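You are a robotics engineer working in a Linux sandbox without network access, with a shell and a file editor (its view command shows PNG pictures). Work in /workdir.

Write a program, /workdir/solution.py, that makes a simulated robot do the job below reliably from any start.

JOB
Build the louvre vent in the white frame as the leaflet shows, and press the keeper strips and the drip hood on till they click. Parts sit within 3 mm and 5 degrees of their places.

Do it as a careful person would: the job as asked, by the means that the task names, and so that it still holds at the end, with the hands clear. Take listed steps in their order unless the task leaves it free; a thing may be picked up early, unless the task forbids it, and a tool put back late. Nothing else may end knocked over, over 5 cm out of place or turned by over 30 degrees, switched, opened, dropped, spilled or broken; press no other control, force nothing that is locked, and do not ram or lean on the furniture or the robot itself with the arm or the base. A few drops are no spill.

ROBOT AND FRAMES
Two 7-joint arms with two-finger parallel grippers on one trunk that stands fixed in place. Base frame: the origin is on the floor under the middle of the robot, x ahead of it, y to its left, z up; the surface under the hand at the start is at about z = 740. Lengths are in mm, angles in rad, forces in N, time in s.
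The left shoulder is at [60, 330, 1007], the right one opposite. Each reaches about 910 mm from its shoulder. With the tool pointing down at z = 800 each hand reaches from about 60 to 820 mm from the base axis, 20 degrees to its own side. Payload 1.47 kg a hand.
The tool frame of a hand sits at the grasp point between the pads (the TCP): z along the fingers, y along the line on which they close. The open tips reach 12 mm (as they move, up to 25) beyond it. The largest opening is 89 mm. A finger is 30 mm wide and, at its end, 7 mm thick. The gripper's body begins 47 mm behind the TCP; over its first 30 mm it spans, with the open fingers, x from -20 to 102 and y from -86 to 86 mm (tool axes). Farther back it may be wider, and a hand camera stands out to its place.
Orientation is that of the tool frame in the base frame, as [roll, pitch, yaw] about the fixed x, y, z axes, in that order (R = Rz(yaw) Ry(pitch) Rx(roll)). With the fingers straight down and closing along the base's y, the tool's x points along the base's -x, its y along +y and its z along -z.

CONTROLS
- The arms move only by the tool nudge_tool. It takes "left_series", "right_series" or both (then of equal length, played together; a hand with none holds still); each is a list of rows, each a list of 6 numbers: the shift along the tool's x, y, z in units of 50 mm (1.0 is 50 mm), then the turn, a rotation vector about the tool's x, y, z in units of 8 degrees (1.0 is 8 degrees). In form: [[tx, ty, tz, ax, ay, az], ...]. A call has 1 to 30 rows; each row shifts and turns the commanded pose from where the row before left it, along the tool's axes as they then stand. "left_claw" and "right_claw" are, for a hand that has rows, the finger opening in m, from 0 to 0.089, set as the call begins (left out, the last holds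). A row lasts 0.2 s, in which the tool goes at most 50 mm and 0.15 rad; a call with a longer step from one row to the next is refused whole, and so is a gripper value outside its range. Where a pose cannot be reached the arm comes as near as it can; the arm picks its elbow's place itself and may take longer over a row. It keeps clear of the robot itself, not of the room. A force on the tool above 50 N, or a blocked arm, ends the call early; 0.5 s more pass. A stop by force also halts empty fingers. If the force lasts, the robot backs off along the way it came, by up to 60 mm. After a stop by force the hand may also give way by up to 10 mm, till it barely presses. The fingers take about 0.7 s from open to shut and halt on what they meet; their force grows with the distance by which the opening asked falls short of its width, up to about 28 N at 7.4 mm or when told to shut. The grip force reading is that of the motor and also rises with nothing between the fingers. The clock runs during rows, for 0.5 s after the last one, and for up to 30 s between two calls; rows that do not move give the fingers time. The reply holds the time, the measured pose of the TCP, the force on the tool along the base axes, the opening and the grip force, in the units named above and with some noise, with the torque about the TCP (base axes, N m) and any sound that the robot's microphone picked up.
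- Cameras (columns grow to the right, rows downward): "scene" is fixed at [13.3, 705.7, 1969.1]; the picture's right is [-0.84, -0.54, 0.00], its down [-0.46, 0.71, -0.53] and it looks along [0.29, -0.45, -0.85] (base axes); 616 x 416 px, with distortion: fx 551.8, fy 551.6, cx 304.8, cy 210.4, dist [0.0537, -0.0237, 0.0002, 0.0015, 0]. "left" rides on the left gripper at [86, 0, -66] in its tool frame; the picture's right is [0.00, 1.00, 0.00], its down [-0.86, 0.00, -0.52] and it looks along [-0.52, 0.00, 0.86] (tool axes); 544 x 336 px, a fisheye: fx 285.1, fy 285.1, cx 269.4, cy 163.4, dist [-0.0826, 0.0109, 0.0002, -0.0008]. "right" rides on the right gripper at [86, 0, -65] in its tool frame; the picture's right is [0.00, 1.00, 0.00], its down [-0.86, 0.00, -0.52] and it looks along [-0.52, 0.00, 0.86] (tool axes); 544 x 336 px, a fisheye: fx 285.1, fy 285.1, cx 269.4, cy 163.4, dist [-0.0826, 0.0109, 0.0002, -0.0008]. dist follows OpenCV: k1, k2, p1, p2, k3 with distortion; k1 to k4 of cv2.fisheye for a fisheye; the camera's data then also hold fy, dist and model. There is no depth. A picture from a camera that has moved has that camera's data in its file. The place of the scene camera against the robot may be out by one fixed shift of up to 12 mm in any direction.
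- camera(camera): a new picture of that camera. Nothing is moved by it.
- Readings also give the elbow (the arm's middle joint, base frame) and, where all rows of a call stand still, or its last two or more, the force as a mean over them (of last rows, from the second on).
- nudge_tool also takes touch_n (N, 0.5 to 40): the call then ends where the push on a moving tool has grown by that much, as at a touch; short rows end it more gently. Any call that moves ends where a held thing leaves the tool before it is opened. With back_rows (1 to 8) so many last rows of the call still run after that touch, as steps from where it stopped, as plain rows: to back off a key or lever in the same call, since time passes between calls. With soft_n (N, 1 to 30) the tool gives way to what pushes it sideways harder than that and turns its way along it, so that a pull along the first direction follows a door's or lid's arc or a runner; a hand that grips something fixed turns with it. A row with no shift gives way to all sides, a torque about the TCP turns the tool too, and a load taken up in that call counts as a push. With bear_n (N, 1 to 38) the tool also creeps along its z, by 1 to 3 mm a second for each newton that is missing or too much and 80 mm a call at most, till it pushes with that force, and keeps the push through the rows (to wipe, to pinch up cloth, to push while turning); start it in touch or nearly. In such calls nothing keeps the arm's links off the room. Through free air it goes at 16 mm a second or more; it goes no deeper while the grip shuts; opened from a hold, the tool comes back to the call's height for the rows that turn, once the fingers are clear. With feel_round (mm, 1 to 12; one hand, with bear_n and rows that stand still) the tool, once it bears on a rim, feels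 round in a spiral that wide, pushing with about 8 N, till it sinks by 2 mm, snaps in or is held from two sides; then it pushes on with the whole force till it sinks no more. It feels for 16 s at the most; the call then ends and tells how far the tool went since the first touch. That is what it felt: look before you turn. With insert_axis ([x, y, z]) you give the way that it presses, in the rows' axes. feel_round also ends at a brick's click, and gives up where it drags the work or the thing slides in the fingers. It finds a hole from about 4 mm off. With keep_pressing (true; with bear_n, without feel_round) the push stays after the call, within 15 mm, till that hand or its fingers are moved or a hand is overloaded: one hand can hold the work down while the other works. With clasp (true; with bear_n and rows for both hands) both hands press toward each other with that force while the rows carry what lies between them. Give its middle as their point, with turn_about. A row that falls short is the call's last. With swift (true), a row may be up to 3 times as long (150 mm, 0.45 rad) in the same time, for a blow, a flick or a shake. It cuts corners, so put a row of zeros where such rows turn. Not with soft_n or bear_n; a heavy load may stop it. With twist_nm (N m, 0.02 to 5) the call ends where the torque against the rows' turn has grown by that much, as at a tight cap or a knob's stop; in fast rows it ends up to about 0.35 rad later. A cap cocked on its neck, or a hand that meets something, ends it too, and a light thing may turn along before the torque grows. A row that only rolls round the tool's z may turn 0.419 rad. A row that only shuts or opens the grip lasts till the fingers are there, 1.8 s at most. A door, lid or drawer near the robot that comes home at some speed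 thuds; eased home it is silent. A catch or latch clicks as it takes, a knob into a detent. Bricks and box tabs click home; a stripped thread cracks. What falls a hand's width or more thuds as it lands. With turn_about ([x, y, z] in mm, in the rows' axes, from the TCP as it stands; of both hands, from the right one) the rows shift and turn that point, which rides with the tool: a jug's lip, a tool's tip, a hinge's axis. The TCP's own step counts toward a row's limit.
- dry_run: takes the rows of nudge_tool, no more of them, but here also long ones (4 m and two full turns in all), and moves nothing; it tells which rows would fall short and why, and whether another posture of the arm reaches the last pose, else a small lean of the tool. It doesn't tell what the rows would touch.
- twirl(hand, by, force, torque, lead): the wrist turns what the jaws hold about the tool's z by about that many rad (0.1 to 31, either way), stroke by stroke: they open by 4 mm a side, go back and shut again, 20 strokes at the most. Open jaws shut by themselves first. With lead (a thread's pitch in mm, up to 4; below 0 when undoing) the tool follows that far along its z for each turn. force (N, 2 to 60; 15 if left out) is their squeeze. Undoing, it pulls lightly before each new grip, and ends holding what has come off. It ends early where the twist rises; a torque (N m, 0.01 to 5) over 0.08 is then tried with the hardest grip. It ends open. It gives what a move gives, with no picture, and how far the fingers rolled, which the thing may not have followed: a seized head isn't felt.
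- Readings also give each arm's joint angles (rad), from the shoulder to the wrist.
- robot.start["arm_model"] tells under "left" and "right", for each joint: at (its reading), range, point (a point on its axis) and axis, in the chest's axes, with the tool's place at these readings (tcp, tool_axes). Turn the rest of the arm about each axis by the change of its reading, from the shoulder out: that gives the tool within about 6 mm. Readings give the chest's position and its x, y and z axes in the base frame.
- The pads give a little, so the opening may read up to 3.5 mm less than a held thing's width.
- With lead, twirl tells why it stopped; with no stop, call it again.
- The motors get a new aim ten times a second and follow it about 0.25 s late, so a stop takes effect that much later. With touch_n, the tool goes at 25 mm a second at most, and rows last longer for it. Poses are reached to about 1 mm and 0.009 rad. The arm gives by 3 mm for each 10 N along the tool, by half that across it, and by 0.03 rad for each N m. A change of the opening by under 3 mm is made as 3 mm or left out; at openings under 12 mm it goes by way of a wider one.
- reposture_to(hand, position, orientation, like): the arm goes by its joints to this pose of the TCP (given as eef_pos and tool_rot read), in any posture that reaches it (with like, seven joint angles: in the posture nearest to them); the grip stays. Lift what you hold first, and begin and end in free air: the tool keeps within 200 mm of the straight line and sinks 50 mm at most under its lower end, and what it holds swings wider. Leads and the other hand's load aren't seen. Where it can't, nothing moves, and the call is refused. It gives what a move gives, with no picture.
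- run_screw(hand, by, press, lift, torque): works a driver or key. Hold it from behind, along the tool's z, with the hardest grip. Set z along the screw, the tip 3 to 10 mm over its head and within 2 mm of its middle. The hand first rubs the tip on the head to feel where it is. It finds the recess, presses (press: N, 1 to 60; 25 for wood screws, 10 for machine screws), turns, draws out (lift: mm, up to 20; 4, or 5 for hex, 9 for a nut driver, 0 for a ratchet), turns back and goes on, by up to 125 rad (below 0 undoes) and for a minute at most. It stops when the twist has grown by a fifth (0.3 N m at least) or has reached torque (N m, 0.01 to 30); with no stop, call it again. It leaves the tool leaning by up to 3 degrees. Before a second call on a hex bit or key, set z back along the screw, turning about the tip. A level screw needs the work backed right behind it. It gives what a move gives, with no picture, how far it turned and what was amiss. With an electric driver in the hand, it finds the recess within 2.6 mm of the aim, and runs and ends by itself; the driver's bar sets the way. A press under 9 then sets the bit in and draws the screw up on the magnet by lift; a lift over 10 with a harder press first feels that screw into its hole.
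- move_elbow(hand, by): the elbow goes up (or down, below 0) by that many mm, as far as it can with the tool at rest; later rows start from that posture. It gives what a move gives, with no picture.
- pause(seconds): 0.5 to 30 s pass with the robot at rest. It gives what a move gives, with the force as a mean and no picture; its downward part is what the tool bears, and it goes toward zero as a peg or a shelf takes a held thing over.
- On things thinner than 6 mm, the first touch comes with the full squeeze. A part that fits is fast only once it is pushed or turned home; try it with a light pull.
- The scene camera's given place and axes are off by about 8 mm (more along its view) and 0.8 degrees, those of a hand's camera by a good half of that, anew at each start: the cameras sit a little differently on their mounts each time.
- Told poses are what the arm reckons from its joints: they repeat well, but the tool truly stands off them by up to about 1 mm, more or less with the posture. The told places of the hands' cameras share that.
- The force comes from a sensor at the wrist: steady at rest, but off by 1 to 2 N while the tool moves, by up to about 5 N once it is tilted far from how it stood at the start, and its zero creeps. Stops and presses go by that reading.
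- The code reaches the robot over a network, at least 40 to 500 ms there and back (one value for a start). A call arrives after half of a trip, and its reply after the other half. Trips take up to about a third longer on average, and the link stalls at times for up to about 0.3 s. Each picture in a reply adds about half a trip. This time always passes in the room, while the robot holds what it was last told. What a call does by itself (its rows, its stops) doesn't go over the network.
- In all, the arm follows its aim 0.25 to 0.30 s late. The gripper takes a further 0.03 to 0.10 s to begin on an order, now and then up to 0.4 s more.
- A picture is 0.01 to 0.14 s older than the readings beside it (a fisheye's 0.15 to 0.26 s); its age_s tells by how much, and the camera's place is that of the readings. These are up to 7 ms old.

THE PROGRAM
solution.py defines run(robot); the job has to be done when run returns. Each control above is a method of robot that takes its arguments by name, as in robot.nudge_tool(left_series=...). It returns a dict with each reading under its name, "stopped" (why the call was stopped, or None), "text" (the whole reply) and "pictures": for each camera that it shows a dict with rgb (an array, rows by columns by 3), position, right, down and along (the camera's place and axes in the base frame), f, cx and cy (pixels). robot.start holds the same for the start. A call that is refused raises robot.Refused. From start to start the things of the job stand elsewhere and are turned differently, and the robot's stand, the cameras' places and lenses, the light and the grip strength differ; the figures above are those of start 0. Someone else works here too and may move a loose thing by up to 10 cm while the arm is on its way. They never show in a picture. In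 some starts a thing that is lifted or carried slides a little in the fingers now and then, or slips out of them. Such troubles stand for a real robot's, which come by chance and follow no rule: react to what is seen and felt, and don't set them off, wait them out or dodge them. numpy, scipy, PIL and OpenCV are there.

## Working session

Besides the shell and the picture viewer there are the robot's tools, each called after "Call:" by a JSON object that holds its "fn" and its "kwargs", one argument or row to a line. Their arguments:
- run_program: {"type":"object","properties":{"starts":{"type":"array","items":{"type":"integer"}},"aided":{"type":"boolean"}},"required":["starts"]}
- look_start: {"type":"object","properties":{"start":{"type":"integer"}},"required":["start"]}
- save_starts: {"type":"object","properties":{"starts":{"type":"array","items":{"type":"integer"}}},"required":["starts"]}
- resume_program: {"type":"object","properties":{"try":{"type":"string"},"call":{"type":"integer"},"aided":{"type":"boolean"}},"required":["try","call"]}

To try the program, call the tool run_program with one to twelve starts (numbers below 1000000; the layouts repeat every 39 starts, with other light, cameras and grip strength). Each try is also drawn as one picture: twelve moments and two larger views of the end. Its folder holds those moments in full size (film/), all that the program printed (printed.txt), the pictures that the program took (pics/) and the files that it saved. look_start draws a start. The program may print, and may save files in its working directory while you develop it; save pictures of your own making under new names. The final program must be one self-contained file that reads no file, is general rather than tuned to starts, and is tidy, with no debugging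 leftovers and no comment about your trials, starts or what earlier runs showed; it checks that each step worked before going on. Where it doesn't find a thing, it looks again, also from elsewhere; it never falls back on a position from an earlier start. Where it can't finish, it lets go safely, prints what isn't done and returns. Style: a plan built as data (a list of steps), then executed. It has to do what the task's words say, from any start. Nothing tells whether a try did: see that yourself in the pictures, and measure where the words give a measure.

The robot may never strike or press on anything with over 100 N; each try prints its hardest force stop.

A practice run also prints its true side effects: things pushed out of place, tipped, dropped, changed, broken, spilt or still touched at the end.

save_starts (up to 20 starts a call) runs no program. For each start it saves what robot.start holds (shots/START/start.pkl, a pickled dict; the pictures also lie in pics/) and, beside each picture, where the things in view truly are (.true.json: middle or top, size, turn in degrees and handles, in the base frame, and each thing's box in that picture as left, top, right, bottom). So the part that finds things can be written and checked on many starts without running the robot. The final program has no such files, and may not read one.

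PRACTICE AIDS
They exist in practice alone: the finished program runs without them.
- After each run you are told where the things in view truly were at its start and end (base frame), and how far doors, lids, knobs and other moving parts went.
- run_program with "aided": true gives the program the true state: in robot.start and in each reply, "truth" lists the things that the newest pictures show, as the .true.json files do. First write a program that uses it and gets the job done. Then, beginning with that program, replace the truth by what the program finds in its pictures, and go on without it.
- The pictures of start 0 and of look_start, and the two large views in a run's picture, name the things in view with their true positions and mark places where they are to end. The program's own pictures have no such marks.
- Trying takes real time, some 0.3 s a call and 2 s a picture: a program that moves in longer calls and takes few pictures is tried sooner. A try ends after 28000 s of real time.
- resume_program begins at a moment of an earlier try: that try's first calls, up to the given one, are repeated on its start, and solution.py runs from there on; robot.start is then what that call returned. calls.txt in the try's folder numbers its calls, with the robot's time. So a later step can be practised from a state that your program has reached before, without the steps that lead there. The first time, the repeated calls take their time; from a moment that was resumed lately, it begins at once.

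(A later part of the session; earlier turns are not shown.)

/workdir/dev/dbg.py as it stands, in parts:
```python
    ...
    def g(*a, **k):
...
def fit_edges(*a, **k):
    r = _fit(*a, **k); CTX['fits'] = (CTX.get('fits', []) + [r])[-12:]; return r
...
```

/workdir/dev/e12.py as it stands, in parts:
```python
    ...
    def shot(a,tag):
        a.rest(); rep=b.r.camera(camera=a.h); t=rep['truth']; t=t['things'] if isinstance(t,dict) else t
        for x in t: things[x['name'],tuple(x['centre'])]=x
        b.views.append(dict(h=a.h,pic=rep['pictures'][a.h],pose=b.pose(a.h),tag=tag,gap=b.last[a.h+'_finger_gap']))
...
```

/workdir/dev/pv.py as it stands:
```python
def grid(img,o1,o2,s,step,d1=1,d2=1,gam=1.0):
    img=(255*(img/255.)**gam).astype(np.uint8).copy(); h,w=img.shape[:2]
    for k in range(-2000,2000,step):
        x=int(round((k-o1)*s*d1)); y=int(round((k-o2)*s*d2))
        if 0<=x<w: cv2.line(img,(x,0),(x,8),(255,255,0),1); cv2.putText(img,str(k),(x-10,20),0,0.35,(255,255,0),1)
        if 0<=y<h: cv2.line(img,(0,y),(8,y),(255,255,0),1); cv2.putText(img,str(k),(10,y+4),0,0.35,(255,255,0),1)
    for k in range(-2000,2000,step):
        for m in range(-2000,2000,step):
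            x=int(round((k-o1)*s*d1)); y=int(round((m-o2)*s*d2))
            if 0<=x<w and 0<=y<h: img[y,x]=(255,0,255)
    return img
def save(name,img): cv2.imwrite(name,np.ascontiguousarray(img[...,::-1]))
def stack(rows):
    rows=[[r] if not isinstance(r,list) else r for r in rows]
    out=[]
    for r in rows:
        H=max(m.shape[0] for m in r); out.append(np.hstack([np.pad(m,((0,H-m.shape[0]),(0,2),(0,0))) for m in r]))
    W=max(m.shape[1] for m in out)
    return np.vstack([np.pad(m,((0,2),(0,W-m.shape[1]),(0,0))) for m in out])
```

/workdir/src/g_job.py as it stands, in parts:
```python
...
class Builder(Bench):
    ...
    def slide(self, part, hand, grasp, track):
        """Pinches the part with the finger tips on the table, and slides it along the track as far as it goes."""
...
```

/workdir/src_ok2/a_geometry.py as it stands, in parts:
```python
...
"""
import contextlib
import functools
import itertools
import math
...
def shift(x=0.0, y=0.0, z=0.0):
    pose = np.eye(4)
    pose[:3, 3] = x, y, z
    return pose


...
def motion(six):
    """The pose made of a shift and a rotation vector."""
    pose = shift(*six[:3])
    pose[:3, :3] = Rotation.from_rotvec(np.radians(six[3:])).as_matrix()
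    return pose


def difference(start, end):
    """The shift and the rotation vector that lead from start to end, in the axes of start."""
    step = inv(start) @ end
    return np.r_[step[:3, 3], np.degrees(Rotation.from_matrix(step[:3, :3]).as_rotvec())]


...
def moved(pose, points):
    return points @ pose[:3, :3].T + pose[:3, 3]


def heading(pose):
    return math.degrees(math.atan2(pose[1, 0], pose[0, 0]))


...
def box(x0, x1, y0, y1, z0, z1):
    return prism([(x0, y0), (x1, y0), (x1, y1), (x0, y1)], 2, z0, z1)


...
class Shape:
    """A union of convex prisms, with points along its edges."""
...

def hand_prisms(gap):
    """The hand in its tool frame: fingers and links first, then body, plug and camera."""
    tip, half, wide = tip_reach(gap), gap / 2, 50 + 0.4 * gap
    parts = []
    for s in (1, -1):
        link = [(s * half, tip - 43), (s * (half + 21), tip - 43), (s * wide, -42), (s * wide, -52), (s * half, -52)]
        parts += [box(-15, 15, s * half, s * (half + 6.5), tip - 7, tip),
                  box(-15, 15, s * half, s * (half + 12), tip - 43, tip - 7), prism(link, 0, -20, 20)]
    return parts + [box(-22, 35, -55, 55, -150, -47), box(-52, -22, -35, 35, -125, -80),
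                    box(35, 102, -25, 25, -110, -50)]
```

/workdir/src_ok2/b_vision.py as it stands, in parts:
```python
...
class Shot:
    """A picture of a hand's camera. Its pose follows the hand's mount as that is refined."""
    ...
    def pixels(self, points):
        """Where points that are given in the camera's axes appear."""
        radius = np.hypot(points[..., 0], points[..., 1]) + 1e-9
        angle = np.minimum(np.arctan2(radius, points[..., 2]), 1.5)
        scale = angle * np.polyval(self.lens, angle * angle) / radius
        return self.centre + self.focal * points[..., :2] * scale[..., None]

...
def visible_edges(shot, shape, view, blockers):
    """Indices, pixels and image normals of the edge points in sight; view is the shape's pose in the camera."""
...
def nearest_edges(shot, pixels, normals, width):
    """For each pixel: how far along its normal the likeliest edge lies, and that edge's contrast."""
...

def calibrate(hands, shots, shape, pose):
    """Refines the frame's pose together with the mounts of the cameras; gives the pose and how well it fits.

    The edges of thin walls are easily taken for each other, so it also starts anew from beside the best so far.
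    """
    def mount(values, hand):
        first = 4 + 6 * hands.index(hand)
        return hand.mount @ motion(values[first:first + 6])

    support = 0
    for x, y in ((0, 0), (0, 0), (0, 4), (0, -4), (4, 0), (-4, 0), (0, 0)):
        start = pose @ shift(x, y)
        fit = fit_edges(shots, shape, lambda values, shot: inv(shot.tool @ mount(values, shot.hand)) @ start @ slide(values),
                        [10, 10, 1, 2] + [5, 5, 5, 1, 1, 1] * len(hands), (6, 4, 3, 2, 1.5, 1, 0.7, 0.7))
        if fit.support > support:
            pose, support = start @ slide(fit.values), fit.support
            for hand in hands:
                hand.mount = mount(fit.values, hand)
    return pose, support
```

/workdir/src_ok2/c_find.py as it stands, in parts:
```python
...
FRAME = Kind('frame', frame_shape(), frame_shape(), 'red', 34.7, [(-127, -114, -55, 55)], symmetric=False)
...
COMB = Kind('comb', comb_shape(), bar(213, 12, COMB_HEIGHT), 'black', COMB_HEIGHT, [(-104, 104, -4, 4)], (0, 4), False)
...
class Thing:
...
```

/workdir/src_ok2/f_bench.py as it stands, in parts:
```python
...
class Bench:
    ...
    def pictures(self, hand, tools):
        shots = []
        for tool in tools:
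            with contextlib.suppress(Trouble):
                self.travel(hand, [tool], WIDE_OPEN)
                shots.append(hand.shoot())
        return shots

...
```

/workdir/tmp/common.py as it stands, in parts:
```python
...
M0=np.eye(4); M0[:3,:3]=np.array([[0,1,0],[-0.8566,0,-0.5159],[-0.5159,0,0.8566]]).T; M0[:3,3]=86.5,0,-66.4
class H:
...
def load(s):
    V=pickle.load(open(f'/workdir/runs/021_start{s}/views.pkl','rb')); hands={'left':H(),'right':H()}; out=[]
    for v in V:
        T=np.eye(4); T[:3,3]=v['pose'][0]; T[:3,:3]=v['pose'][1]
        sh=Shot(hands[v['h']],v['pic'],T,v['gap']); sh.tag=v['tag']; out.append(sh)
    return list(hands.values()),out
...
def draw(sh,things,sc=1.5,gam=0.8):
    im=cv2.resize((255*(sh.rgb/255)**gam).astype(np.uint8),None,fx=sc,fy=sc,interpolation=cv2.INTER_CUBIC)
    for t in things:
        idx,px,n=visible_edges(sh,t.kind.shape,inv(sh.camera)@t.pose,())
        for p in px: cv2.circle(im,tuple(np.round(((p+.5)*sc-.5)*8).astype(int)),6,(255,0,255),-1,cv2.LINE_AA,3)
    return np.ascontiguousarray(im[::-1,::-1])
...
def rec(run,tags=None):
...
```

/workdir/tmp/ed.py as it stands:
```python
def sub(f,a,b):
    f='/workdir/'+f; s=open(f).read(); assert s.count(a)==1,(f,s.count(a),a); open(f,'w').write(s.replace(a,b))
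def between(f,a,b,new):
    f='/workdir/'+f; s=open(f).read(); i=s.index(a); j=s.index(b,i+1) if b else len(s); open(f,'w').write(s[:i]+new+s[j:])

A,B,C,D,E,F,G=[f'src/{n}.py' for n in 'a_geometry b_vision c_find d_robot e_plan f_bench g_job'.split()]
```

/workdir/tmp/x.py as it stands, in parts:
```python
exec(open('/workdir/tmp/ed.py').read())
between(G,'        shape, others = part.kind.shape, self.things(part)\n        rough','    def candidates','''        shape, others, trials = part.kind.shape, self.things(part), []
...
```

View /workdir/tmp/a.png

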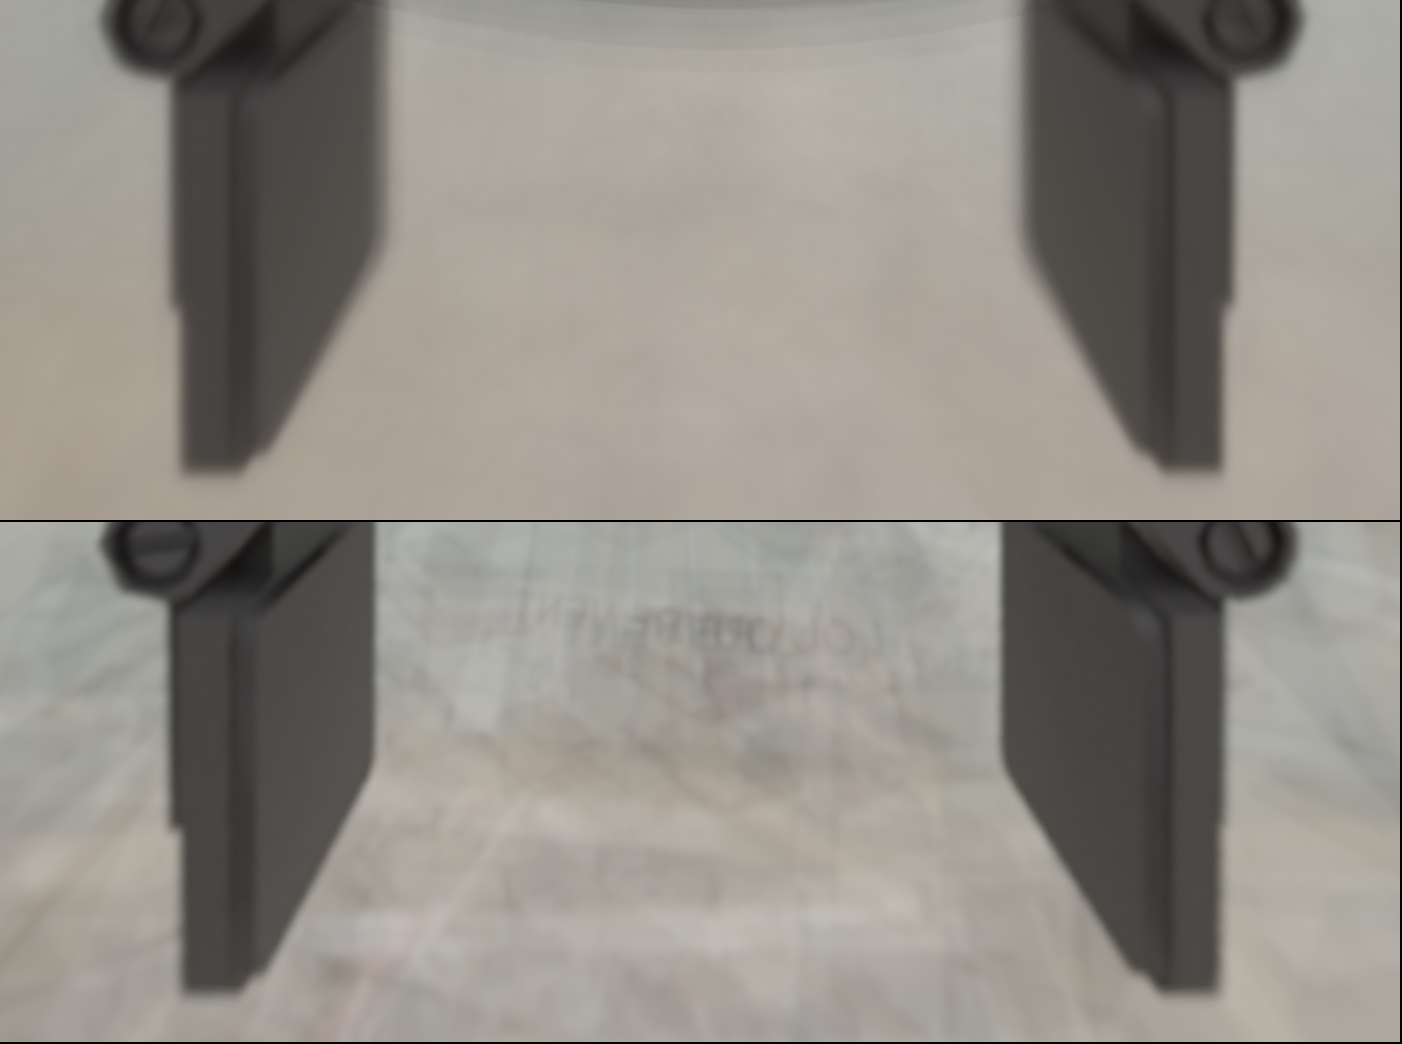

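```bash
cd /workdir && export OMP_NUM_THREADS=1 OPENBLAS_NUM_THREADS=1; cat > tmp/f2.py <<'E'
exec(open('/workdir/tmp/common.py').read())
import copy
D=pickle.load(open('tmp/fing.pkl','rb'))
def fshape(p):
    a,b,y1,y2,zt=p
    return Shape([bx for s in (1,-1) for bx in (box(-a,b,s*44.4,s*y1,-6,zt),box(-a,b,s*44.4,s*y2,-27,-6))],2)
A=shift(0,0,0)
def mk(d):
    s=Shot.__new__(Shot); s.rgb,s.focal,s.centre,s.lens=d[2:6]; s.clear=np.ones(s.rgb.shape[:2],np.uint8); s.clear[[0,-1]]=0; s.clear[:,[0,-1]]=0; return s
def fit(d,sh,start):
    return fit_edges([mk(d)],sh,lambda v,_: inv(motion(v)@start),(5,5,5,.4,.4,.4),(12,9,6,4,2,1,0.7))
def ev(p,show=False):
    sh=fshape(p); F=[fit(d,sh,M0) for d in D]
    E=np.array([difference(np.eye(4),motion(f.values)@M0@inv(d[6])) for f,d in zip(F,D)])
    print(p,'sup %.3f min %.2f'%(np.mean([f.support for f in F]),min(f.support for f in F)),'mean',E.mean(0),'sd',E.std(0),'doubt',F[0].doubt)
    if show:
        for d,e,f in zip(D,E,F): print(d[0],d[1],e,'%.2f'%f.support)
    return F
#MAIN
for p in ((13.6,15,52.05,52.9,10.0),(13.2,15,52.05,52.9,10.0),(14,15,52.05,52.9,10.0),(13.6,15,51.7,52.55,10.0),(13.6,15,52.4,53.25,10.0),(13.6,15.6,51.6,52.45,9.7)): ev(p)
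ev((13.6,15,52.05,52.9,10.0),True)
E
python3 tmp/f2.py
```

```text
(13.6, 15, 52.05, 52.9, 10.0) sup 0.620 min 0.41 mean [-0.96 -0.66  0.54 -0.06  0.16 -0.04] sd [1.88 1.29 2.38 0.27 0.3  0.28] doubt [0.07 0.07 0.07 0.13 0.24 0.17]
(13.2, 15, 52.05, 52.9, 10.0) sup 0.575 min 0.44 mean [-0.99 -0.67  0.54 -0.08  0.22 -0.03] sd [1.88 1.29 2.38 0.27 0.31 0.29] doubt [0.07 0.07 0.07 0.14 0.25 0.18]
(14, 15, 52.05, 52.9, 10.0) sup 0.678 min 0.42 mean [-0.95 -0.68  0.65 -0.04  0.16 -0.08] sd [1.88 1.29 2.41 0.28 0.33 0.31] doubt [0.07 0.06 0.07 0.13 0.23 0.16]
(13.6, 15, 51.7, 52.55, 10.0) sup 0.541 min 0.37 mean [-1.32 -0.71  0.64 -0.17  0.22  0.09] sd [1.94 1.32 2.43 0.34 0.36 0.34] doubt [0.08 0.07 0.07 0.15 0.26 0.19]
(13.6, 15, 52.4, 53.25, 10.0) sup 0.701 min 0.39 mean [-0.6  -0.62  0.46 -0.05  0.23  0.04] sd [1.9  1.33 2.4  0.2  0.26 0.25] doubt [0.07 0.06 0.07 0.12 0.23 0.16]
(13.6, 15.6, 51.6, 52.45, 9.7) sup 0.552 min 0.38 mean [-0.84 -0.76  0.66 -0.12  0.24 -0.05] sd [1.93 1.29 2.41 0.39 0.38 0.33] doubt [0.09 0.08 0.08 0.15 0.27 0.18]
(13.6, 15, 52.05, 52.9, 10.0) sup 0.620 min 0.41 mean [-0.96 -0.66  0.54 -0.06  0.16 -0.04] sd [1.88 1.29 2.38 0.27 0.3  0.28] doubt [0.07 0.07 0.07 0.13 0.24 0.17]
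037_start41 left [-0.02  0.1  -0.35  0.03 -0.   -0.16] 0.65
037_start41 right [-0.5  -0.14  0.01  0.1   0.5  -0.03] 0.57
037_start44 left [-0.5  -0.06 -0.47 -0.17  0.44 -0.11] 0.65
037_start44 right [-0.18 -0.17 -0.33  0.08  0.35 -0.5 ] 0.55
037_start56 left [-0.11 -0.42 -0.11 -0.09  0.33  0.02] 0.70
037_start56 right [-0.13 -0.46 -0.04 -0.33  0.24 -0.14] 0.59
037_start71 left [-0.44  0.19  0.2  -0.08 -0.39 -0.32] 0.68
037_start71 right [-0.2  -0.16 -0.09 -0.06 -0.04  0.2 ] 0.68
040_start110 left [ 0.21 -0.73 -2.4  -0.49  0.08 -0.51] 0.62
040_start110 right [-0.89  0.23 -1.48  0.    0.33  0.12] 0.67
040_start43 left [-1.28 -2.21 -1.08 -0.63 -0.08 -0.01] 0.61
040_start43 right [-0.59 -0.25 -0.39 -0.02  0.64 -0.04] 0.58
040_start45 left [-0.38 -0.2  -0.42 -0.07  0.1  -0.  ] 0.71
040_start45 right [-0.43 -0.55  0.56  0.09  0.26  0.11] 0.63
040_start46 left [-0.22 -0.24 -0.16 -0.14 -0.48  0.09] 0.64
040_start46 right [-0.04 -0.3   0.34 -0.16 -0.13  0.26] 0.67
040_start47 left [-0.47  0.06 -0.01 -0.07  0.36  0.11] 0.63
040_start47 right [ 0.28 -1.06  0.29 -0.41 -0.08 -0.25] 0.68
040_start51 left [-0.32 -0.79  0.31  0.02  0.3   0.08] 0.63
040_start51 right [-0.4  -0.4   1.46  0.7   0.49 -0.68] 0.54
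040_start54 left [ 0.23 -0.03  0.24 -0.   -0.11 -0.03] 0.70
040_start54 right [-0.79 -0.23 -0.87 -0.17  0.78 -0.13] 0.58
040_start58 left [-6.84 -4.71  7.75 -0.29  0.26  0.38] 0.45
040_start58 right [-7.42 -5.02  7.71 -0.03  0.38  0.68] 0.41
040_start66 left [-5.61 -3.07  7.35  0.47 -0.    0.45] 0.50
040_start66 right [-0.38 -0.31  0.05 -0.03  0.28 -0.03] 0.58
040_start73 left [-0.46 -0.25 -0.27 -0.26  0.22 -0.13] 0.65
040_start73 right [-0.5  -0.14 -0.17 -0.01  0.52  0.09] 0.66
040_start77 left [-0.06 -0.76 -0.72 -0.4   0.11 -0.23] 0.65
040_start77 right [-0.13 -0.07 -0.76 -0.26 -0.   -0.42] 0.63
040_start80 left [-0.5  -0.13 -0.23  0.01 -0.31 -0.06] 0.67
040_start80 right [-1.64  1.14  1.32  0.6  -0.29 -0.14] 0.68
```

```bash
cd /workdir && export OMP_NUM_THREADS=1 OPENBLAS_NUM_THREADS=1; cat > tmp/f3.py <<'E'
exec(open('/workdir/tmp/f2.py').read().split('#MAIN')[0])
def ev(p,show=False):
    sh=fshape(p); F=[fit_edges([mk(d)],sh,lambda v,_: inv(motion(v)@d[6]),(5,5,5,.4,.4,.4),(4,2,1,0.7)) for d in D]
    E=np.array([f.values for f in F])
    print(p,'sup %.3f min %.2f'%(np.mean([f.support for f in F]),min(f.support for f in F)),'median',np.median(E,0),'mad',np.median(abs(E-np.median(E,0)),0))
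    # residuals per edge
    if show:
        R={}
        for d,f in zip(D,F):
            s=mk(d); view=inv(motion(f.values)@d[6]); idx,px,n=visible_edges(s,sh,view,()); o,c=nearest_edges(s,px,n,0.7)
            mid=s.pixels(moved(view,sh.points[idx]*[0,0,0]+np.c_[np.zeros(len(idx)),np.sign(sh.points[idx,1])*48,np.full(len(idx),-5)]))
            for i,oo,cc in zip(idx,o*np.sign(((px-mid)*n).sum(1)),c):
                P,T=sh.points[i],sh.tangents[i]; k=tuple(np.where(abs(T)>.5,99,P).round(1))+(int(np.sign(P[1])),int(P[2]<-6))
                R.setdefault(k,[]).append((oo,cc))
        for k,v in sorted(R.items()):
            v=np.array(v)
            if np.median(v[:,1])>6: print('  ',*k,len(v),'out %.2f c %.1f'%(np.median(v[:,0]),np.median(v[:,1])))
ev((14,15,52.4,53.2,10.0),True)
for p in ((14.3,15,52.4,53.2,10.0),(14.3,15,52.4,53.2,10.4),(14.6,15,52.4,53.2,10.4),(14.6,15,52.7,53.5,10.4),(14.3,15.3,52.3,53.1,10.4)): ev(p)
E
python3 tmp/f3.py
```

```text
(14, 15, 52.4, 53.2, 10.0) sup 0.735 min 0.63 median [-0.   -0.15 -0.13 -0.02  0.12 -0.04] mad [0.14 0.18 0.32 0.06 0.11 0.06]
   -14.0 -44.4 99.0 -1 0 256 out 0.23 c 45.1
   -14.0 -44.4 99.0 -1 1 317 out 0.33 c 48.7
   -14.0 44.4 99.0 1 0 256 out 0.31 c 49.6
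   -14.0 44.4 99.0 1 1 316 out 0.35 c 56.0
   15.0 -53.2 99.0 -1 1 320 out 0.36 c 53.8
   15.0 -52.4 99.0 -1 0 256 out -0.03 c 46.0
   15.0 -44.4 99.0 -1 0 256 out 0.06 c 6.1
   15.0 52.4 99.0 1 0 256 out -0.02 c 49.6
   15.0 53.2 99.0 1 1 320 out 0.46 c 58.2
   15.0 99.0 10.0 -1 0 128 out 0.63 c 44.4
   15.0 99.0 10.0 1 0 128 out 0.61 c 44.0
   99.0 -44.4 -27.0 -1 1 442 out 0.22 c 9.3
   99.0 -44.4 10.0 -1 0 448 out 0.15 c 41.7
   99.0 44.4 -27.0 1 1 439 out 0.42 c 8.2
   99.0 44.4 10.0 1 0 448 out 0.17 c 45.2
(14.3, 15, 52.4, 53.2, 10.0) sup 0.740 min 0.64 median [-0.04 -0.14 -0.12 -0.02  0.17 -0.07] mad [0.15 0.15 0.33 0.09 0.15 0.05]
(14.3, 15, 52.4, 53.2, 10.4) sup 0.736 min 0.62 median [-0.04 -0.17  0.01 -0.05  0.2  -0.11] mad [0.15 0.15 0.31 0.07 0.14 0.05]
(14.6, 15, 52.4, 53.2, 10.4) sup 0.737 min 0.61 median [-0.13 -0.16  0.01 -0.07  0.23 -0.13] mad [0.15 0.15 0.32 0.07 0.09 0.05]
(14.6, 15, 52.7, 53.5, 10.4) sup 0.738 min 0.62 median [ 0.   -0.16 -0.   -0.02  0.15 -0.1 ] mad [0.18 0.15 0.31 0.08 0.08 0.04]
(14.3, 15.3, 52.3, 53.1, 10.4) sup 0.735 min 0.62 median [ 0.11 -0.18  0.03 -0.07  0.24 -0.14] mad [0.14 0.15 0.32 0.07 0.13 0.06]
```

```bash
cd /workdir && export OMP_NUM_THREADS=1 OPENBLAS_NUM_THREADS=1; python3 - <<'E'
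exec(open('/workdir/tmp/ed.py').read())
sub(A,"import contextlib\n","import contextlib\nimport copy\n")
sub(A,'''def hand_prisms(gap):''','''def open_fingers_shape():
    return Shape([box(-14.4, 15, s * 44.4, s * outer, back, front)
                  for s in (1, -1) for outer, back, front in ((52.5, -6, 10.3), (53.45, -27, -6))], 2)


def hand_prisms(gap):''')
s=open(B).read(); s=s[:s.index('def calibrate(')]+'''def mount_by_fingers(shots):
    """The pose of a camera in its tool frame, from the outline of the open fingers in the mean of its pictures."""
    mean, shape = copy.copy(shots[0]), open_fingers_shape()
    mean.rgb, mean.clear = np.mean([shot.rgb for shot in shots], 0), np.pad(np.ones_like(mean.clear)[1:-1, 1:-1], 1)
    starts = [mean.hand.mount @ shift(*offset) for offset in itertools.product((0, -4, 4), (0, -4, 4), (0, -7, 7))]
    fits = [fit_edges([mean], shape, lambda values, _: inv(motion(values) @ start),
                      (5, 5, 5, 0.4, 0.4, 0.4), (8, 5, 3, 2, 1, 0.7)) for start in starts]
    best = np.argmax([fit.support for fit in fits])
    return motion(fits[best].values) @ starts[best]


def calibrate(hands, shots, shape, pose):
    """Refines the frame's pose together with the mounts of the cameras; gives the pose and how well it fits.

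    The fingers tell where each camera stands from its TCP, and the frame how it is turned about that.
    The edges of thin walls are easily taken for each other, so it also starts anew from beside the best so far.
    """
    def mount(values, hand):
        first = 4 + 3 * hands.index(hand)
        return motion(np.r_[0, 0, 0, values[first:first + 3]]) @ hand.mount

    def view(values, shot):
        return inv(shot.tool @ mount(values, shot.hand)) @ start @ slide(values)

    for hand in hands:
        hand.mount = mount_by_fingers([shot for shot in shots if shot.hand is hand])
    support = 0
    for x, y in ((0, 0), (0, 0), (0, 4), (0, -4), (4, 0), (-4, 0), (0, 0)):
        start = pose @ shift(x, y)
        fit = fit_edges(shots, shape, view, [10, 10, 1, 2] + [1, 1, 1] * len(hands), (6, 4, 3, 2, 1.5, 1, 0.7, 0.7))
        if fit.support > support:
            pose, support = start @ slide(fit.values), fit.support
            for hand in hands:
                hand.mount = mount(fit.values, hand)
    return pose, support
'''
open(B,'w').write(s)
E
cat > tmp/f4.py <<'E'
exec(open('/workdir/tmp/common.py').read())
PLAY={COMB: (1, 0.3, 3, 0.4, 2, 0.4)}
for f in sorted(sum([glob.glob('runs/%s*/rec.pkl'%a) for a in sys.argv[1:]],[])):
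    run=f.split('/')[1]; S=rec(run); hands={k:H() for k in ('right','left')}; old={}
    for s in S:
        if s.hand.calibrated: old[s.hand.side]=s.hand.mount
        s.old=s.hand; s.hand=hands[s.hand.side]
    U=[s for s in S if not s.old.calibrated]; F0=[s for s in S if s.old.calibrated][0].fixed[0].pose
    t=time.time(); P,sup=calibrate(list(hands.values()),U,FRAME.shape,U[-1].fixed[0].pose)
    out=[]
    for new in (0,1):
        R=[]
        for s in S:
            if s.tag=='measure':
                s.hand=hands[s.old.side] if new else s.old; Q=P if new else F0
                bl=s.fixed[1:]+s.loose+[Thing(s.load.kind,s.tool@s.load.pose)]
                fit=max([fit_edges([s],FRAME.shape,lambda v,_: inv(s.camera)@Q@motion(v+[x,0,0,0,0,0]),(.7,.7,.5,.02,.02,.15),(2,1,.7),bl) for x in (0,)],key=lambda f:f.support)
                R.append([*fit.values[:3],fit.support])
        R=np.array(R); out.append('rms %s sup %.2f'%(np.sqrt((R[:,:3]**2).mean(0)),R[:,3].mean()))
    print(run[4:],'%.0fs'%(time.time()-t),P[:3,3].round(1),'%.2f %.2f'%(heading(P),sup),'| old',out[0],'| new',out[1],'| d',*[difference(np.eye(4),hands[k].mount@inv(old[k]))[:3].round(1) for k in hands],flush=True)
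E
python3 tmp/f4.py 037 040_start1 040_start43 040_start80 > tmp/o1 & python3 tmp/f4.py 040_start5 040_start6 040_start7 040_start45 040_start47 > tmp/o2; wait; cat tmp/o1 tmp/o2
```

```text
start41 14s [515.6 -65.7 739.8] -0.11 0.84 | old rms [0.25 0.45 0.23] sup 0.88 | new rms [0.27 0.45 0.26] sup 0.87 | d [-0.1 -0.2  0.1] [ 0.1  0.  -0.2]
start44 13s [515.9  84.7 739.5] -0.10 0.88 | old rms [0.23 0.53 0.36] sup 0.83 | new rms [0.21 0.53 0.39] sup 0.83 | d [ 0.1 -0.2 -0.3] [-0.  -0.  -0.4]
start56 15s [566.1  34.6 739.9] -0.13 0.90 | old rms [0.36 0.37 0.37] sup 0.91 | new rms [0.31 0.47 0.47] sup 0.91 | d [ 0.  -0.2  0.2] [ 0.2 -0.4 -0. ]
start71 16s [666.  134.9 740.4] -0.10 0.89 | old rms [0.27 0.44 0.29] sup 0.95 | new rms [0.24 0.38 0.2 ] sup 0.95 | d [ 0.1 -0.1 -0. ] [-0.1  0.3  0.2]
start110 16s [666.2 135.1 739.9] -0.03 0.84 | old rms [0.86 1.15 0.84] sup 0.87 | new rms [0.49 0.77 0.39] sup 0.89 | d [-0.5  0.4 -1.4] [ 0.7 -0.6 -2.3]
start43 16s [515.9  34.9 739.7] -0.05 0.77 | old rms [1.34 0.3  0.64] sup 0.81 | new rms [1.5  0.87 0.66] sup 0.76 | d [-0.1 -0.3 -0.3] [-1.1 -2.1 -1. ]
start80 17s [516.  -65.1 740. ] -0.06 0.81 | old rms [0.61 0.97 0.92] sup 0.87 | new rms [0.75 0.58 0.31] sup 0.85 | d [-1.3  1.   1.4] [-0.1 -0.1 -0.1]
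start45 14s [515.7  84.5 740.1] -0.07 0.85 | old rms [0.35 0.64 0.23] sup 0.82 | new rms [0.34 0.58 0.4 ] sup 0.83 | d [ 0.  -0.6  0.6] [-0.2 -0.2 -0.2]
start47 13s [515.6 -14.8 739.8] 0.05 0.86 | old rms [0.37 0.72 0.37] sup 0.87 | new rms [0.24 0.75 0.32] sup 0.88 | d [ 0.6 -1.   0.4] [-0.1  0.1  0.2]
start51 14s [566.2  35.3 739.9] -0.12 0.85 | old rms [0.61 0.95 0.46] sup 0.86 | new rms [0.41 0.91 0.59] sup 0.86 | d [ 0.  -0.1  0.4] [ 0.2 -0.8  0.4]
start54 15s [515.8  85.  739.5] -0.02 0.86 | old rms [0.7  0.37 0.56] sup 0.86 | new rms [0.67 0.41 0.4 ] sup 0.90 | d [-0.3 -0.2 -0.7] [0.6 0.  0.3]
start58 17s [615.9  35.  740.2] -0.06 0.89 | old rms [0.48 0.45 0.39] sup 0.87 | new rms [0.37 0.49 0.29] sup 0.88 | d [-0.4 -0.6  0.2] [0.1 0.2 0.5]
start66 17s [566.   34.7 740.1] -0.07 0.87 | old rms [0.46 0.42 0.53] sup 0.92 | new rms [0.38 0.32 0.26] sup 0.92 | d [ 0.1 -0.3  0.2] [0.7 0.8 0.9]
start73 17s [616.  -65.4 739.8] -0.02 0.89 | old rms [0.45 0.23 0.28] sup 0.88 | new rms [0.46 0.23 0.32] sup 0.88 | d [-0.1 -0.1 -0.1] [-0.1 -0.1 -0.2]
start77 16s [666.5  34.6 740.1] -0.08 0.85 | old rms [0.44 0.69 0.27] sup 0.87 | new rms [0.45 0.65 0.42] sup 0.87 | d [ 0.2  0.1 -0.6] [ 0.2 -0.7 -0.6]
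```

```bash
cd /workdir && export OMP_NUM_THREADS=1 OPENBLAS_NUM_THREADS=1; cat > tmp/recal.py <<'E'
exec(open('/workdir/tmp/common.py').read())
def recal(run):
    S=rec(run); hands={k:H() for k in ('right','left')}
    for k in hands: hands[k].side=k
    for s in S: s.old=s.hand; s.hand=hands[s.hand.side]
    U=[s for s in S if not s.old.calibrated]; c='/workdir/tmp/cal_%s.pkl'%run
    if os.path.exists(c):
        P,ms=pickle.load(open(c,'rb'))
        for k in hands: hands[k].mount=ms[k]
    else:
        P,sup=calibrate(list(hands.values()),U,FRAME.shape,U[-1].fixed[0].pose); pickle.dump((P,{k:hands[k].mount for k in hands}),open(c,'wb'))
    return S,U,P
E
cat > tmp/f5.py <<'E'
exec(open('/workdir/tmp/recal.py').read())
for run in sys.argv[1:]:
  S,U,P=recal(run)
  for s in U+[s for s in S if s.tag=='measure'][:8]:
    bl=(s.fixed[1:]+s.loose+[Thing(s.load.kind,s.tool@s.load.pose)]) if s.tag=='measure' else []
    R=[(fit_edges([s],FRAME.shape,lambda v,_: inv(s.camera)@P@shift(x,y)@motion(v),(2,2,1,.02,.02,.3),(2,1,.7),bl),x,y) for x in (0,-2,2) for y in (0,-2,2)]
    f,x,y=max(R,key=lambda r:r[0].support)
    if f.count>50: print(s.hand.side[0],s.tag[:4],(s.camera-P)[:3,3].round(),'hd %4.0f'%heading(s.tool),(f.values+[x,y,0,0,0,0])[[0,1,2,5]],'%.2f %.2f'%(f.support,R[0][0].support),f.count)
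E
python3 tmp/f5.py 040_start43
```

```text
r  [ -87. -436.  404.] hd -165 [-0.08  1.03 -0.48  0.01] 0.87 0.85 533
r  [ -88. -175.  405.] hd -180 [-0.03  0.38  0.52 -0.04] 0.88 0.88 700
r  [ -85. -175.  404.] hd  180 [-0.38 -0.33 -0.28 -0.12] 0.90 0.90 464
r  [ -85. -335.  404.] hd -165 [0.3  0.15 0.08 0.01] 0.87 0.87 652
l  [-87. 362. 415.] hd  165 [ 0.18 -0.69 -0.75  0.11] 0.84 0.84 518
l  [-86. 101. 415.] hd  180 [-0.1   0.06 -0.65  0.14] 0.80 0.79 680
l  [-89. 102. 415.] hd  180 [-0.28  0.1  -0.74 -0.03] 0.76 0.76 434
l  [-89. 262. 415.] hd  165 [-0.33  0.05 -0.32  0.13] 0.89 0.89 682
r  [  -0. -216.  211.] hd  -90 [-0.19  0.01  0.09 -0.05] 0.87 0.87 735
r  [ 13. -21. 314.] hd  -60 [-0.2  -0.26  0.17 -0.02] 0.92 0.92 754
r  [ 98.   5. 297.] hd   -0 [-0.25  0.22  0.03 -0.06] 0.89 0.89 727
r  [ -2.  32. 313.] hd   90 [-0.02 -0.1   0.09  0.02] 0.88 0.88 698
r  [-112.  195.  211.] hd  120 [-0.52  0.03  0.02  0.04] 0.92 0.92 694
r  [-102.    4.  297.] hd  180 [-0.29 -0.2  -0.02  0.01] 0.88 0.88 742
l  [-22. -11. 325.] hd -150 [1.35 0.14 0.73 0.16] 0.88 0.88 767
l  [-111. -193.  221.] hd -120 [ 1.6  -0.61  0.17 -0.  ] 0.86 0.86 696
l  [ 52. -81. 308.] hd  -60 [2.39 0.52 0.55 0.17] 0.87 0.86 703
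l  [143.  91. 272.] hd   30 [ 1.16  1.58 -0.47  0.09] 0.88 0.88 707
l  [-89. 149. 272.] hd  120 [0.46 0.3  0.45 0.04] 0.87 0.87 722
l  [-227.    1.  221.] hd  180 [ 0.79 -1.09  0.27 -0.01] 0.74 0.74 765
r meas [ -0. -87. 195.] hd  -90 [-0.09 -0.01  0.16 -0.07] 0.70 0.70 88
l meas [ 88.  90. 230.] hd   -0 [ 1.48  0.68  0.88 -0.01] 0.90 0.90 257
l meas [ 89.  92. 229.] hd    0 [ 1.64  1.01  0.73 -0.02] 0.77 0.75 310
l meas [ 90.  92. 229.] hd   -0 [1.74 1.01 0.44 0.02] 0.73 0.70 320
l meas [ 90.  93. 230.] hd    0 [ 1.81  1.05  0.96 -0.  ] 0.76 0.76 319
l meas [ 90.  94. 230.] hd   -0 [1.76 0.96 0.73 0.08] 0.77 0.77 320
l meas [ 90.  94. 230.] hd   -0 [ 1.58  0.86  0.92 -0.12] 0.71 0.71 325
l meas [ 88.  91. 231.] hd   -0 [1.62 1.07 0.47 0.11] 0.85 0.84 258
```

```bash
cd /workdir && export OMP_NUM_THREADS=1 OPENBLAS_NUM_THREADS=1; cat > tmp/f6.py <<'E'
exec(open('/workdir/tmp/recal.py').read())
PLAY={COMB: (1, 0.3, 3, 0.4, 2, 0.4)}
for f in sorted(sum([glob.glob('runs/%s*/rec.pkl'%a) for a in sys.argv[1:]],[])):
  run=f.split('/')[1]; S,U,P=recal(run); n=0; dif=[]; combs=[]
  for s in [s for s in S if s.tag=='measure'][:24]:
    bl=s.fixed[1:]+s.loose+[Thing(s.load.kind,s.tool@s.load.pose)]
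    a=fit_edges([s],FRAME.shape,lambda v,_: inv(s.camera)@P@motion(v),(.7,.7,.5,.02,.02,.15),(2,1,.7),bl)
    R=[(fit_edges([s],FRAME.shape,lambda v,_: inv(s.camera)@P@shift(x,y)@motion(v),(1,1,.5,.02,.02,.15),(2,1,.7),bl),x,y) for x,y in ((0,0),(2,0),(-2,0),(0,2),(0,-2))]
    f,x,y=max(R,key=lambda r:r[0].support-0.01*(abs(r[1])+abs(r[2]))); v=f.values+[x,y,0,0,0,0]; n+=1
    if norm((v-a.values)[:3])>0.6: dif.append('   %s %s %d old %s %.2f new %s %.2f n%d'%(s.hand.side[0],s.load.kind.name,s.n,a.values[:3],a.support,v[:3],f.support,f.count))
    if s.load.kind is COMB and abs(difference(s.load.pose,s.load.pose.round()))[3:].max()<0.3:
        st=[shift(z=d)@s.load.pose for d in (0,4,8)]
        F=[fit_edges([s],COMB.shape,lambda v,_: inv(s.hand.mount)@motion(v)@q,PLAY[COMB],(6,4,2,1,.7)) for q in st]; b=int(np.argmax([g.support for g in F]))
        combs.append('%s %.2f'%((F[b].values+[0,0,4*b,0,0,0]).round(1),F[b].support))
  print(run,n,*combs[:2]); print('\n'.join(dif),end='\n' if dif else '',flush=True)
E
python3 tmp/f6.py 037 040_start1 040_start43 040_start80 > tmp/o1 & python3 tmp/f6.py 040_start5 040_start6 040_start7 040_start45 040_start47 > tmp/o2; wait; cat tmp/o1 tmp/o2
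```

```text
037_start41 24 [ 0.3 -0.1 -0.6  0.   0.   0. ] 0.79 [ 0.1 -0.  -0.6  0.1  0.4 -0. ] 0.86
   l slat 192 old [-0.01 -1.18  0.03] 0.93 new [ 0.    1.65 -0.01] 0.98 n47
   l slat 249 old [-0.56 -1.1   0.45] 0.87 new [-0.59  1.73  0.42] 0.88 n135
037_start44 13 [ 0.4 -0.1  5.   0.1 -0.1 -0. ] 0.77 [ 0.6 -0.1 -0.8  0.1  0.2  0.2] 0.83
   l slat 196 old [ 0.11 -1.07  0.07] 0.76 new [0.16 1.82 0.03] 0.95 n52
   l slat 382 old [ 0.3  -0.41  0.04] 0.71 new [ 0.63  1.31 -0.84] 0.74 n284
   l keeper strip 438 old [-0.18  0.45  0.52] 0.73 new [-3.04  0.6  -0.58] 0.86 n79
   l drip hood 561 old [ 0.06 -0.   -0.05] 0.47 new [-1.79  0.   -0.09] 1.00 n19
037_start56 13 [ 0.1  0.1 -0.8 -0.   0.  -0.1] 0.83 [ 0.1 -0.1 -0.6 -0.1  0.4  0.1] 0.79
   l slat 249 old [-0.46 -0.72  0.52] 0.93 new [-0.46  2.1   0.5 ] 0.95 n144
   r keeper strip 450 old [ 0.34  0.12 -0.12] 0.66 new [2.43 0.23 0.46] 0.73 n68
037_start71 17 [ 0.1  0.1 -0.2 -0.   0.7  0.1] 0.81
   l slat 185 old [0.16 0.84 0.08] 0.92 new [ 0.21 -2.    0.01] 0.97 n54
   l slat 295 old [0.3  0.09 0.04] 0.89 new [ 0.3  -2.04  0.03] 0.91 n211
040_start110 14 [ 1.4 -0.2 -0.6  0.  -0.1 -0.1] 0.75 [ 0.5 -0.3 -2.2  0.1  0.2 -0.3] 0.77
   l slat 270 old [-0.05 -1.05 -0.02] 0.71 new [-0.05  1.83 -0.03] 0.95 n59
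   l slat 315 old [-0.81 -1.11  0.63] 0.74 new [-0.82  1.81  0.64] 0.88 n109
   l slat 434 old [-0.31 -0.43  0.22] 0.84 new [-0.33  1.81  0.17] 0.90 n213
   l slat 482 old [-0.16 -0.19 -0.08] 0.83 new [-0.08  2.23 -0.8 ] 0.87 n303
040_start43 13 [ 1.8  0.2 -1.9 -0.   0.1 -0. ] 0.81 [-0.3  0.  -1.6 -0.   0.1 -0.2] 0.80
040_start80 24 [ 0.1 -0.1 -1.7 -0.5 -0.   0.1] 0.75 [ 1.  -0.1 -2.  -0.1  0.  -0.1] 0.82
   r screen 98 old [ 0.54 -1.12 -0.6 ] 0.49 new [ 0.5   1.65 -0.47] 0.69 n156
   r comb 472 old [ 0.74  0.16 -0.32] 0.74 new [ 0.73 -0.97 -0.35] 0.80 n157
040_start45 13 [ 0.5 -0.1 -0.5  0.   0.5 -0. ] 0.78 [ 0.1 -0.2 -0.1 -0.3  0.3  0. ] 0.70
   l slat 216 old [-0.02 -0.91 -0.02] 0.73 new [-0.03  1.95 -0.02] 0.98 n52
   l slat 244 old [-0.54 -1.12  0.62] 0.82 new [-0.54  1.71  0.62] 0.98 n82
   l slat 272 old [-0.16 -0.8   0.76] 0.83 new [-0.18  2.02  0.72] 0.94 n128
   l slat 360 old [-0.19  0.07 -0.09] 0.79 new [ 0.03 -2.61 -1.1 ] 0.81 n286
040_start47 13 [ 1.1 -0.  -0.5  0.1  0.   0. ] 0.83 [ 1.  -0.  -0.3  0.   0.1 -0.1] 0.87
   l slat 251 old [-0.31 -1.4   0.35] 0.85 new [-0.31  1.44  0.34] 0.94 n133
   l slat 279 old [-0.07 -0.66  0.4 ] 0.84 new [-0.08  1.25  0.26] 0.87 n176
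040_start51 15 [ 0.3 -0.1 -0.4  0.   0.8  0.2] 0.77 [ 0.5 -0.  -0.3  0.   0.7  0.1] 0.83
   l slat 197 old [ 0.34 -1.47  0.14] 0.76 new [0.42 1.37 0.06] 0.97 n52
   l slat 227 old [-0.43 -1.37  0.81] 0.83 new [-0.41  1.46  0.8 ] 0.99 n79
   l keeper strip 445 old [ 0.51 -0.38  0.7 ] 0.83 new [-2.26 -0.15 -0.86] 0.88 n81
   l keeper strip 462 old [ 0.29 -0.38  0.5 ] 0.84 new [-2.54 -0.16 -1.14] 0.94 n80
   l drip hood 569 old [-0.07 -0.    0.05] 0.93 new [-1.9  -0.   -0.03] 1.00 n27
   l drip hood 752 old [ 0.06 -0.   -0.05] 0.95 new [2. 0. 0.] 1.00 n18
040_start54 13 [ 0.2  0.1 -0.4 -0.   0.8  0.1] 0.80
   l slat 195 old [-0.96 -0.27 -0.4 ] 0.83 new [-1.12  0.94 -0.23] 0.97 n46
   l slat 252 old [-0.94 -0.63  0.17] 0.89 new [-0.94  0.89  0.18] 0.96 n137
   l slat 281 old [-1.01 -0.51 -0.09] 0.89 new [-1.    0.68 -0.12] 0.94 n185
040_start58 13 [ 1.3 -0.  -0.5 -0.1  0.2  0.1] 0.86
   l slat 205 old [-0.53 -0.64  0.63] 0.73 new [-0.55  2.27  0.56] 0.91 n51
   l slat 235 old [-0.44 -0.79  0.5 ] 0.85 new [-0.42  2.16  0.48] 0.95 n105
   l slat 264 old [-0.44 -0.78  0.39] 0.89 new [-0.43  2.13  0.37] 0.93 n157
   l slat 292 old [-0.53 -0.56  0.15] 0.89 new [-0.55  2.25  0.11] 0.92 n212
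   l keeper strip 500 old [ 0.16 -0.15 -0.05] 0.79 new [-2.59 -0.26 -1.64] 0.93 n76
040_start66 13 [ 0.4 -0.1  5.4  0.1 -0.2  0.1] 0.85 [ 0.4  0.1 -0.3  0.   0.6  0.2] 0.85
   l keeper strip 411 old [0.02 0.15 0.29] 0.92 new [ 0.03 -0.97  0.29] 0.96 n98
040_start73 13 [ 1.4  0.  -1.7  0.  -0.3  0.1] 0.78 [ 0.2  0.  -0.5  0.1  0.9  0. ] 0.86
   l slat 192 old [-0.27 -0.2  -0.09] 0.74 new [-0.32  2.47 -0.06] 0.92 n66
   l slat 221 old [-0.66  0.06  0.48] 0.81 new [-0.64  2.79  0.46] 0.93 n103
   l slat 249 old [-0.74  0.19  0.5 ] 0.83 new [-0.74  2.92  0.52] 0.93 n179
040_start77 12 [ 0.1  0.  -0.9  0.   0.5 -0.1] 0.72
   l slat 217 old [-0.7  -0.05  0.7 ] 0.79 new [-0.68  2.06  0.7 ] 0.83 n89
   l keeper strip 528 old [0.34 0.17 0.31] 0.85 new [ 1.69  0.13 -0.12] 0.91 n59
```

```bash
cd /workdir && cat > tmp/v3.py <<'E'
exec(open('/workdir/tmp/recal.py').read())
S,U,P=recal(sys.argv[1]); S={s.n:s for s in S}; ims=[]
for n in map(int,sys.argv[2:]):
    s=S[n]; bl=s.fixed[1:]+s.loose+[Thing(s.load.kind,s.tool@s.load.pose)]
    im=draw(s,[],1.4,0.9)[::-1,::-1].copy()
    idx,px,nn=visible_edges(s,FRAME.shape,inv(s.camera)@P,bl)
    for p in px: cv2.circle(im,tuple(np.round(((p+.5)*1.4-.5)*8).astype(int)),7,(255,0,255),-1,cv2.LINE_AA,3)
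    ims.append(im[::-1,::-1])
save('tmp/a.png',stack([ims[i:i+2] for i in range(0,len(ims),2)]))
E
python3 tmp/v3.py 040_start51 197 227 445 569
```

```text
(no output)
```

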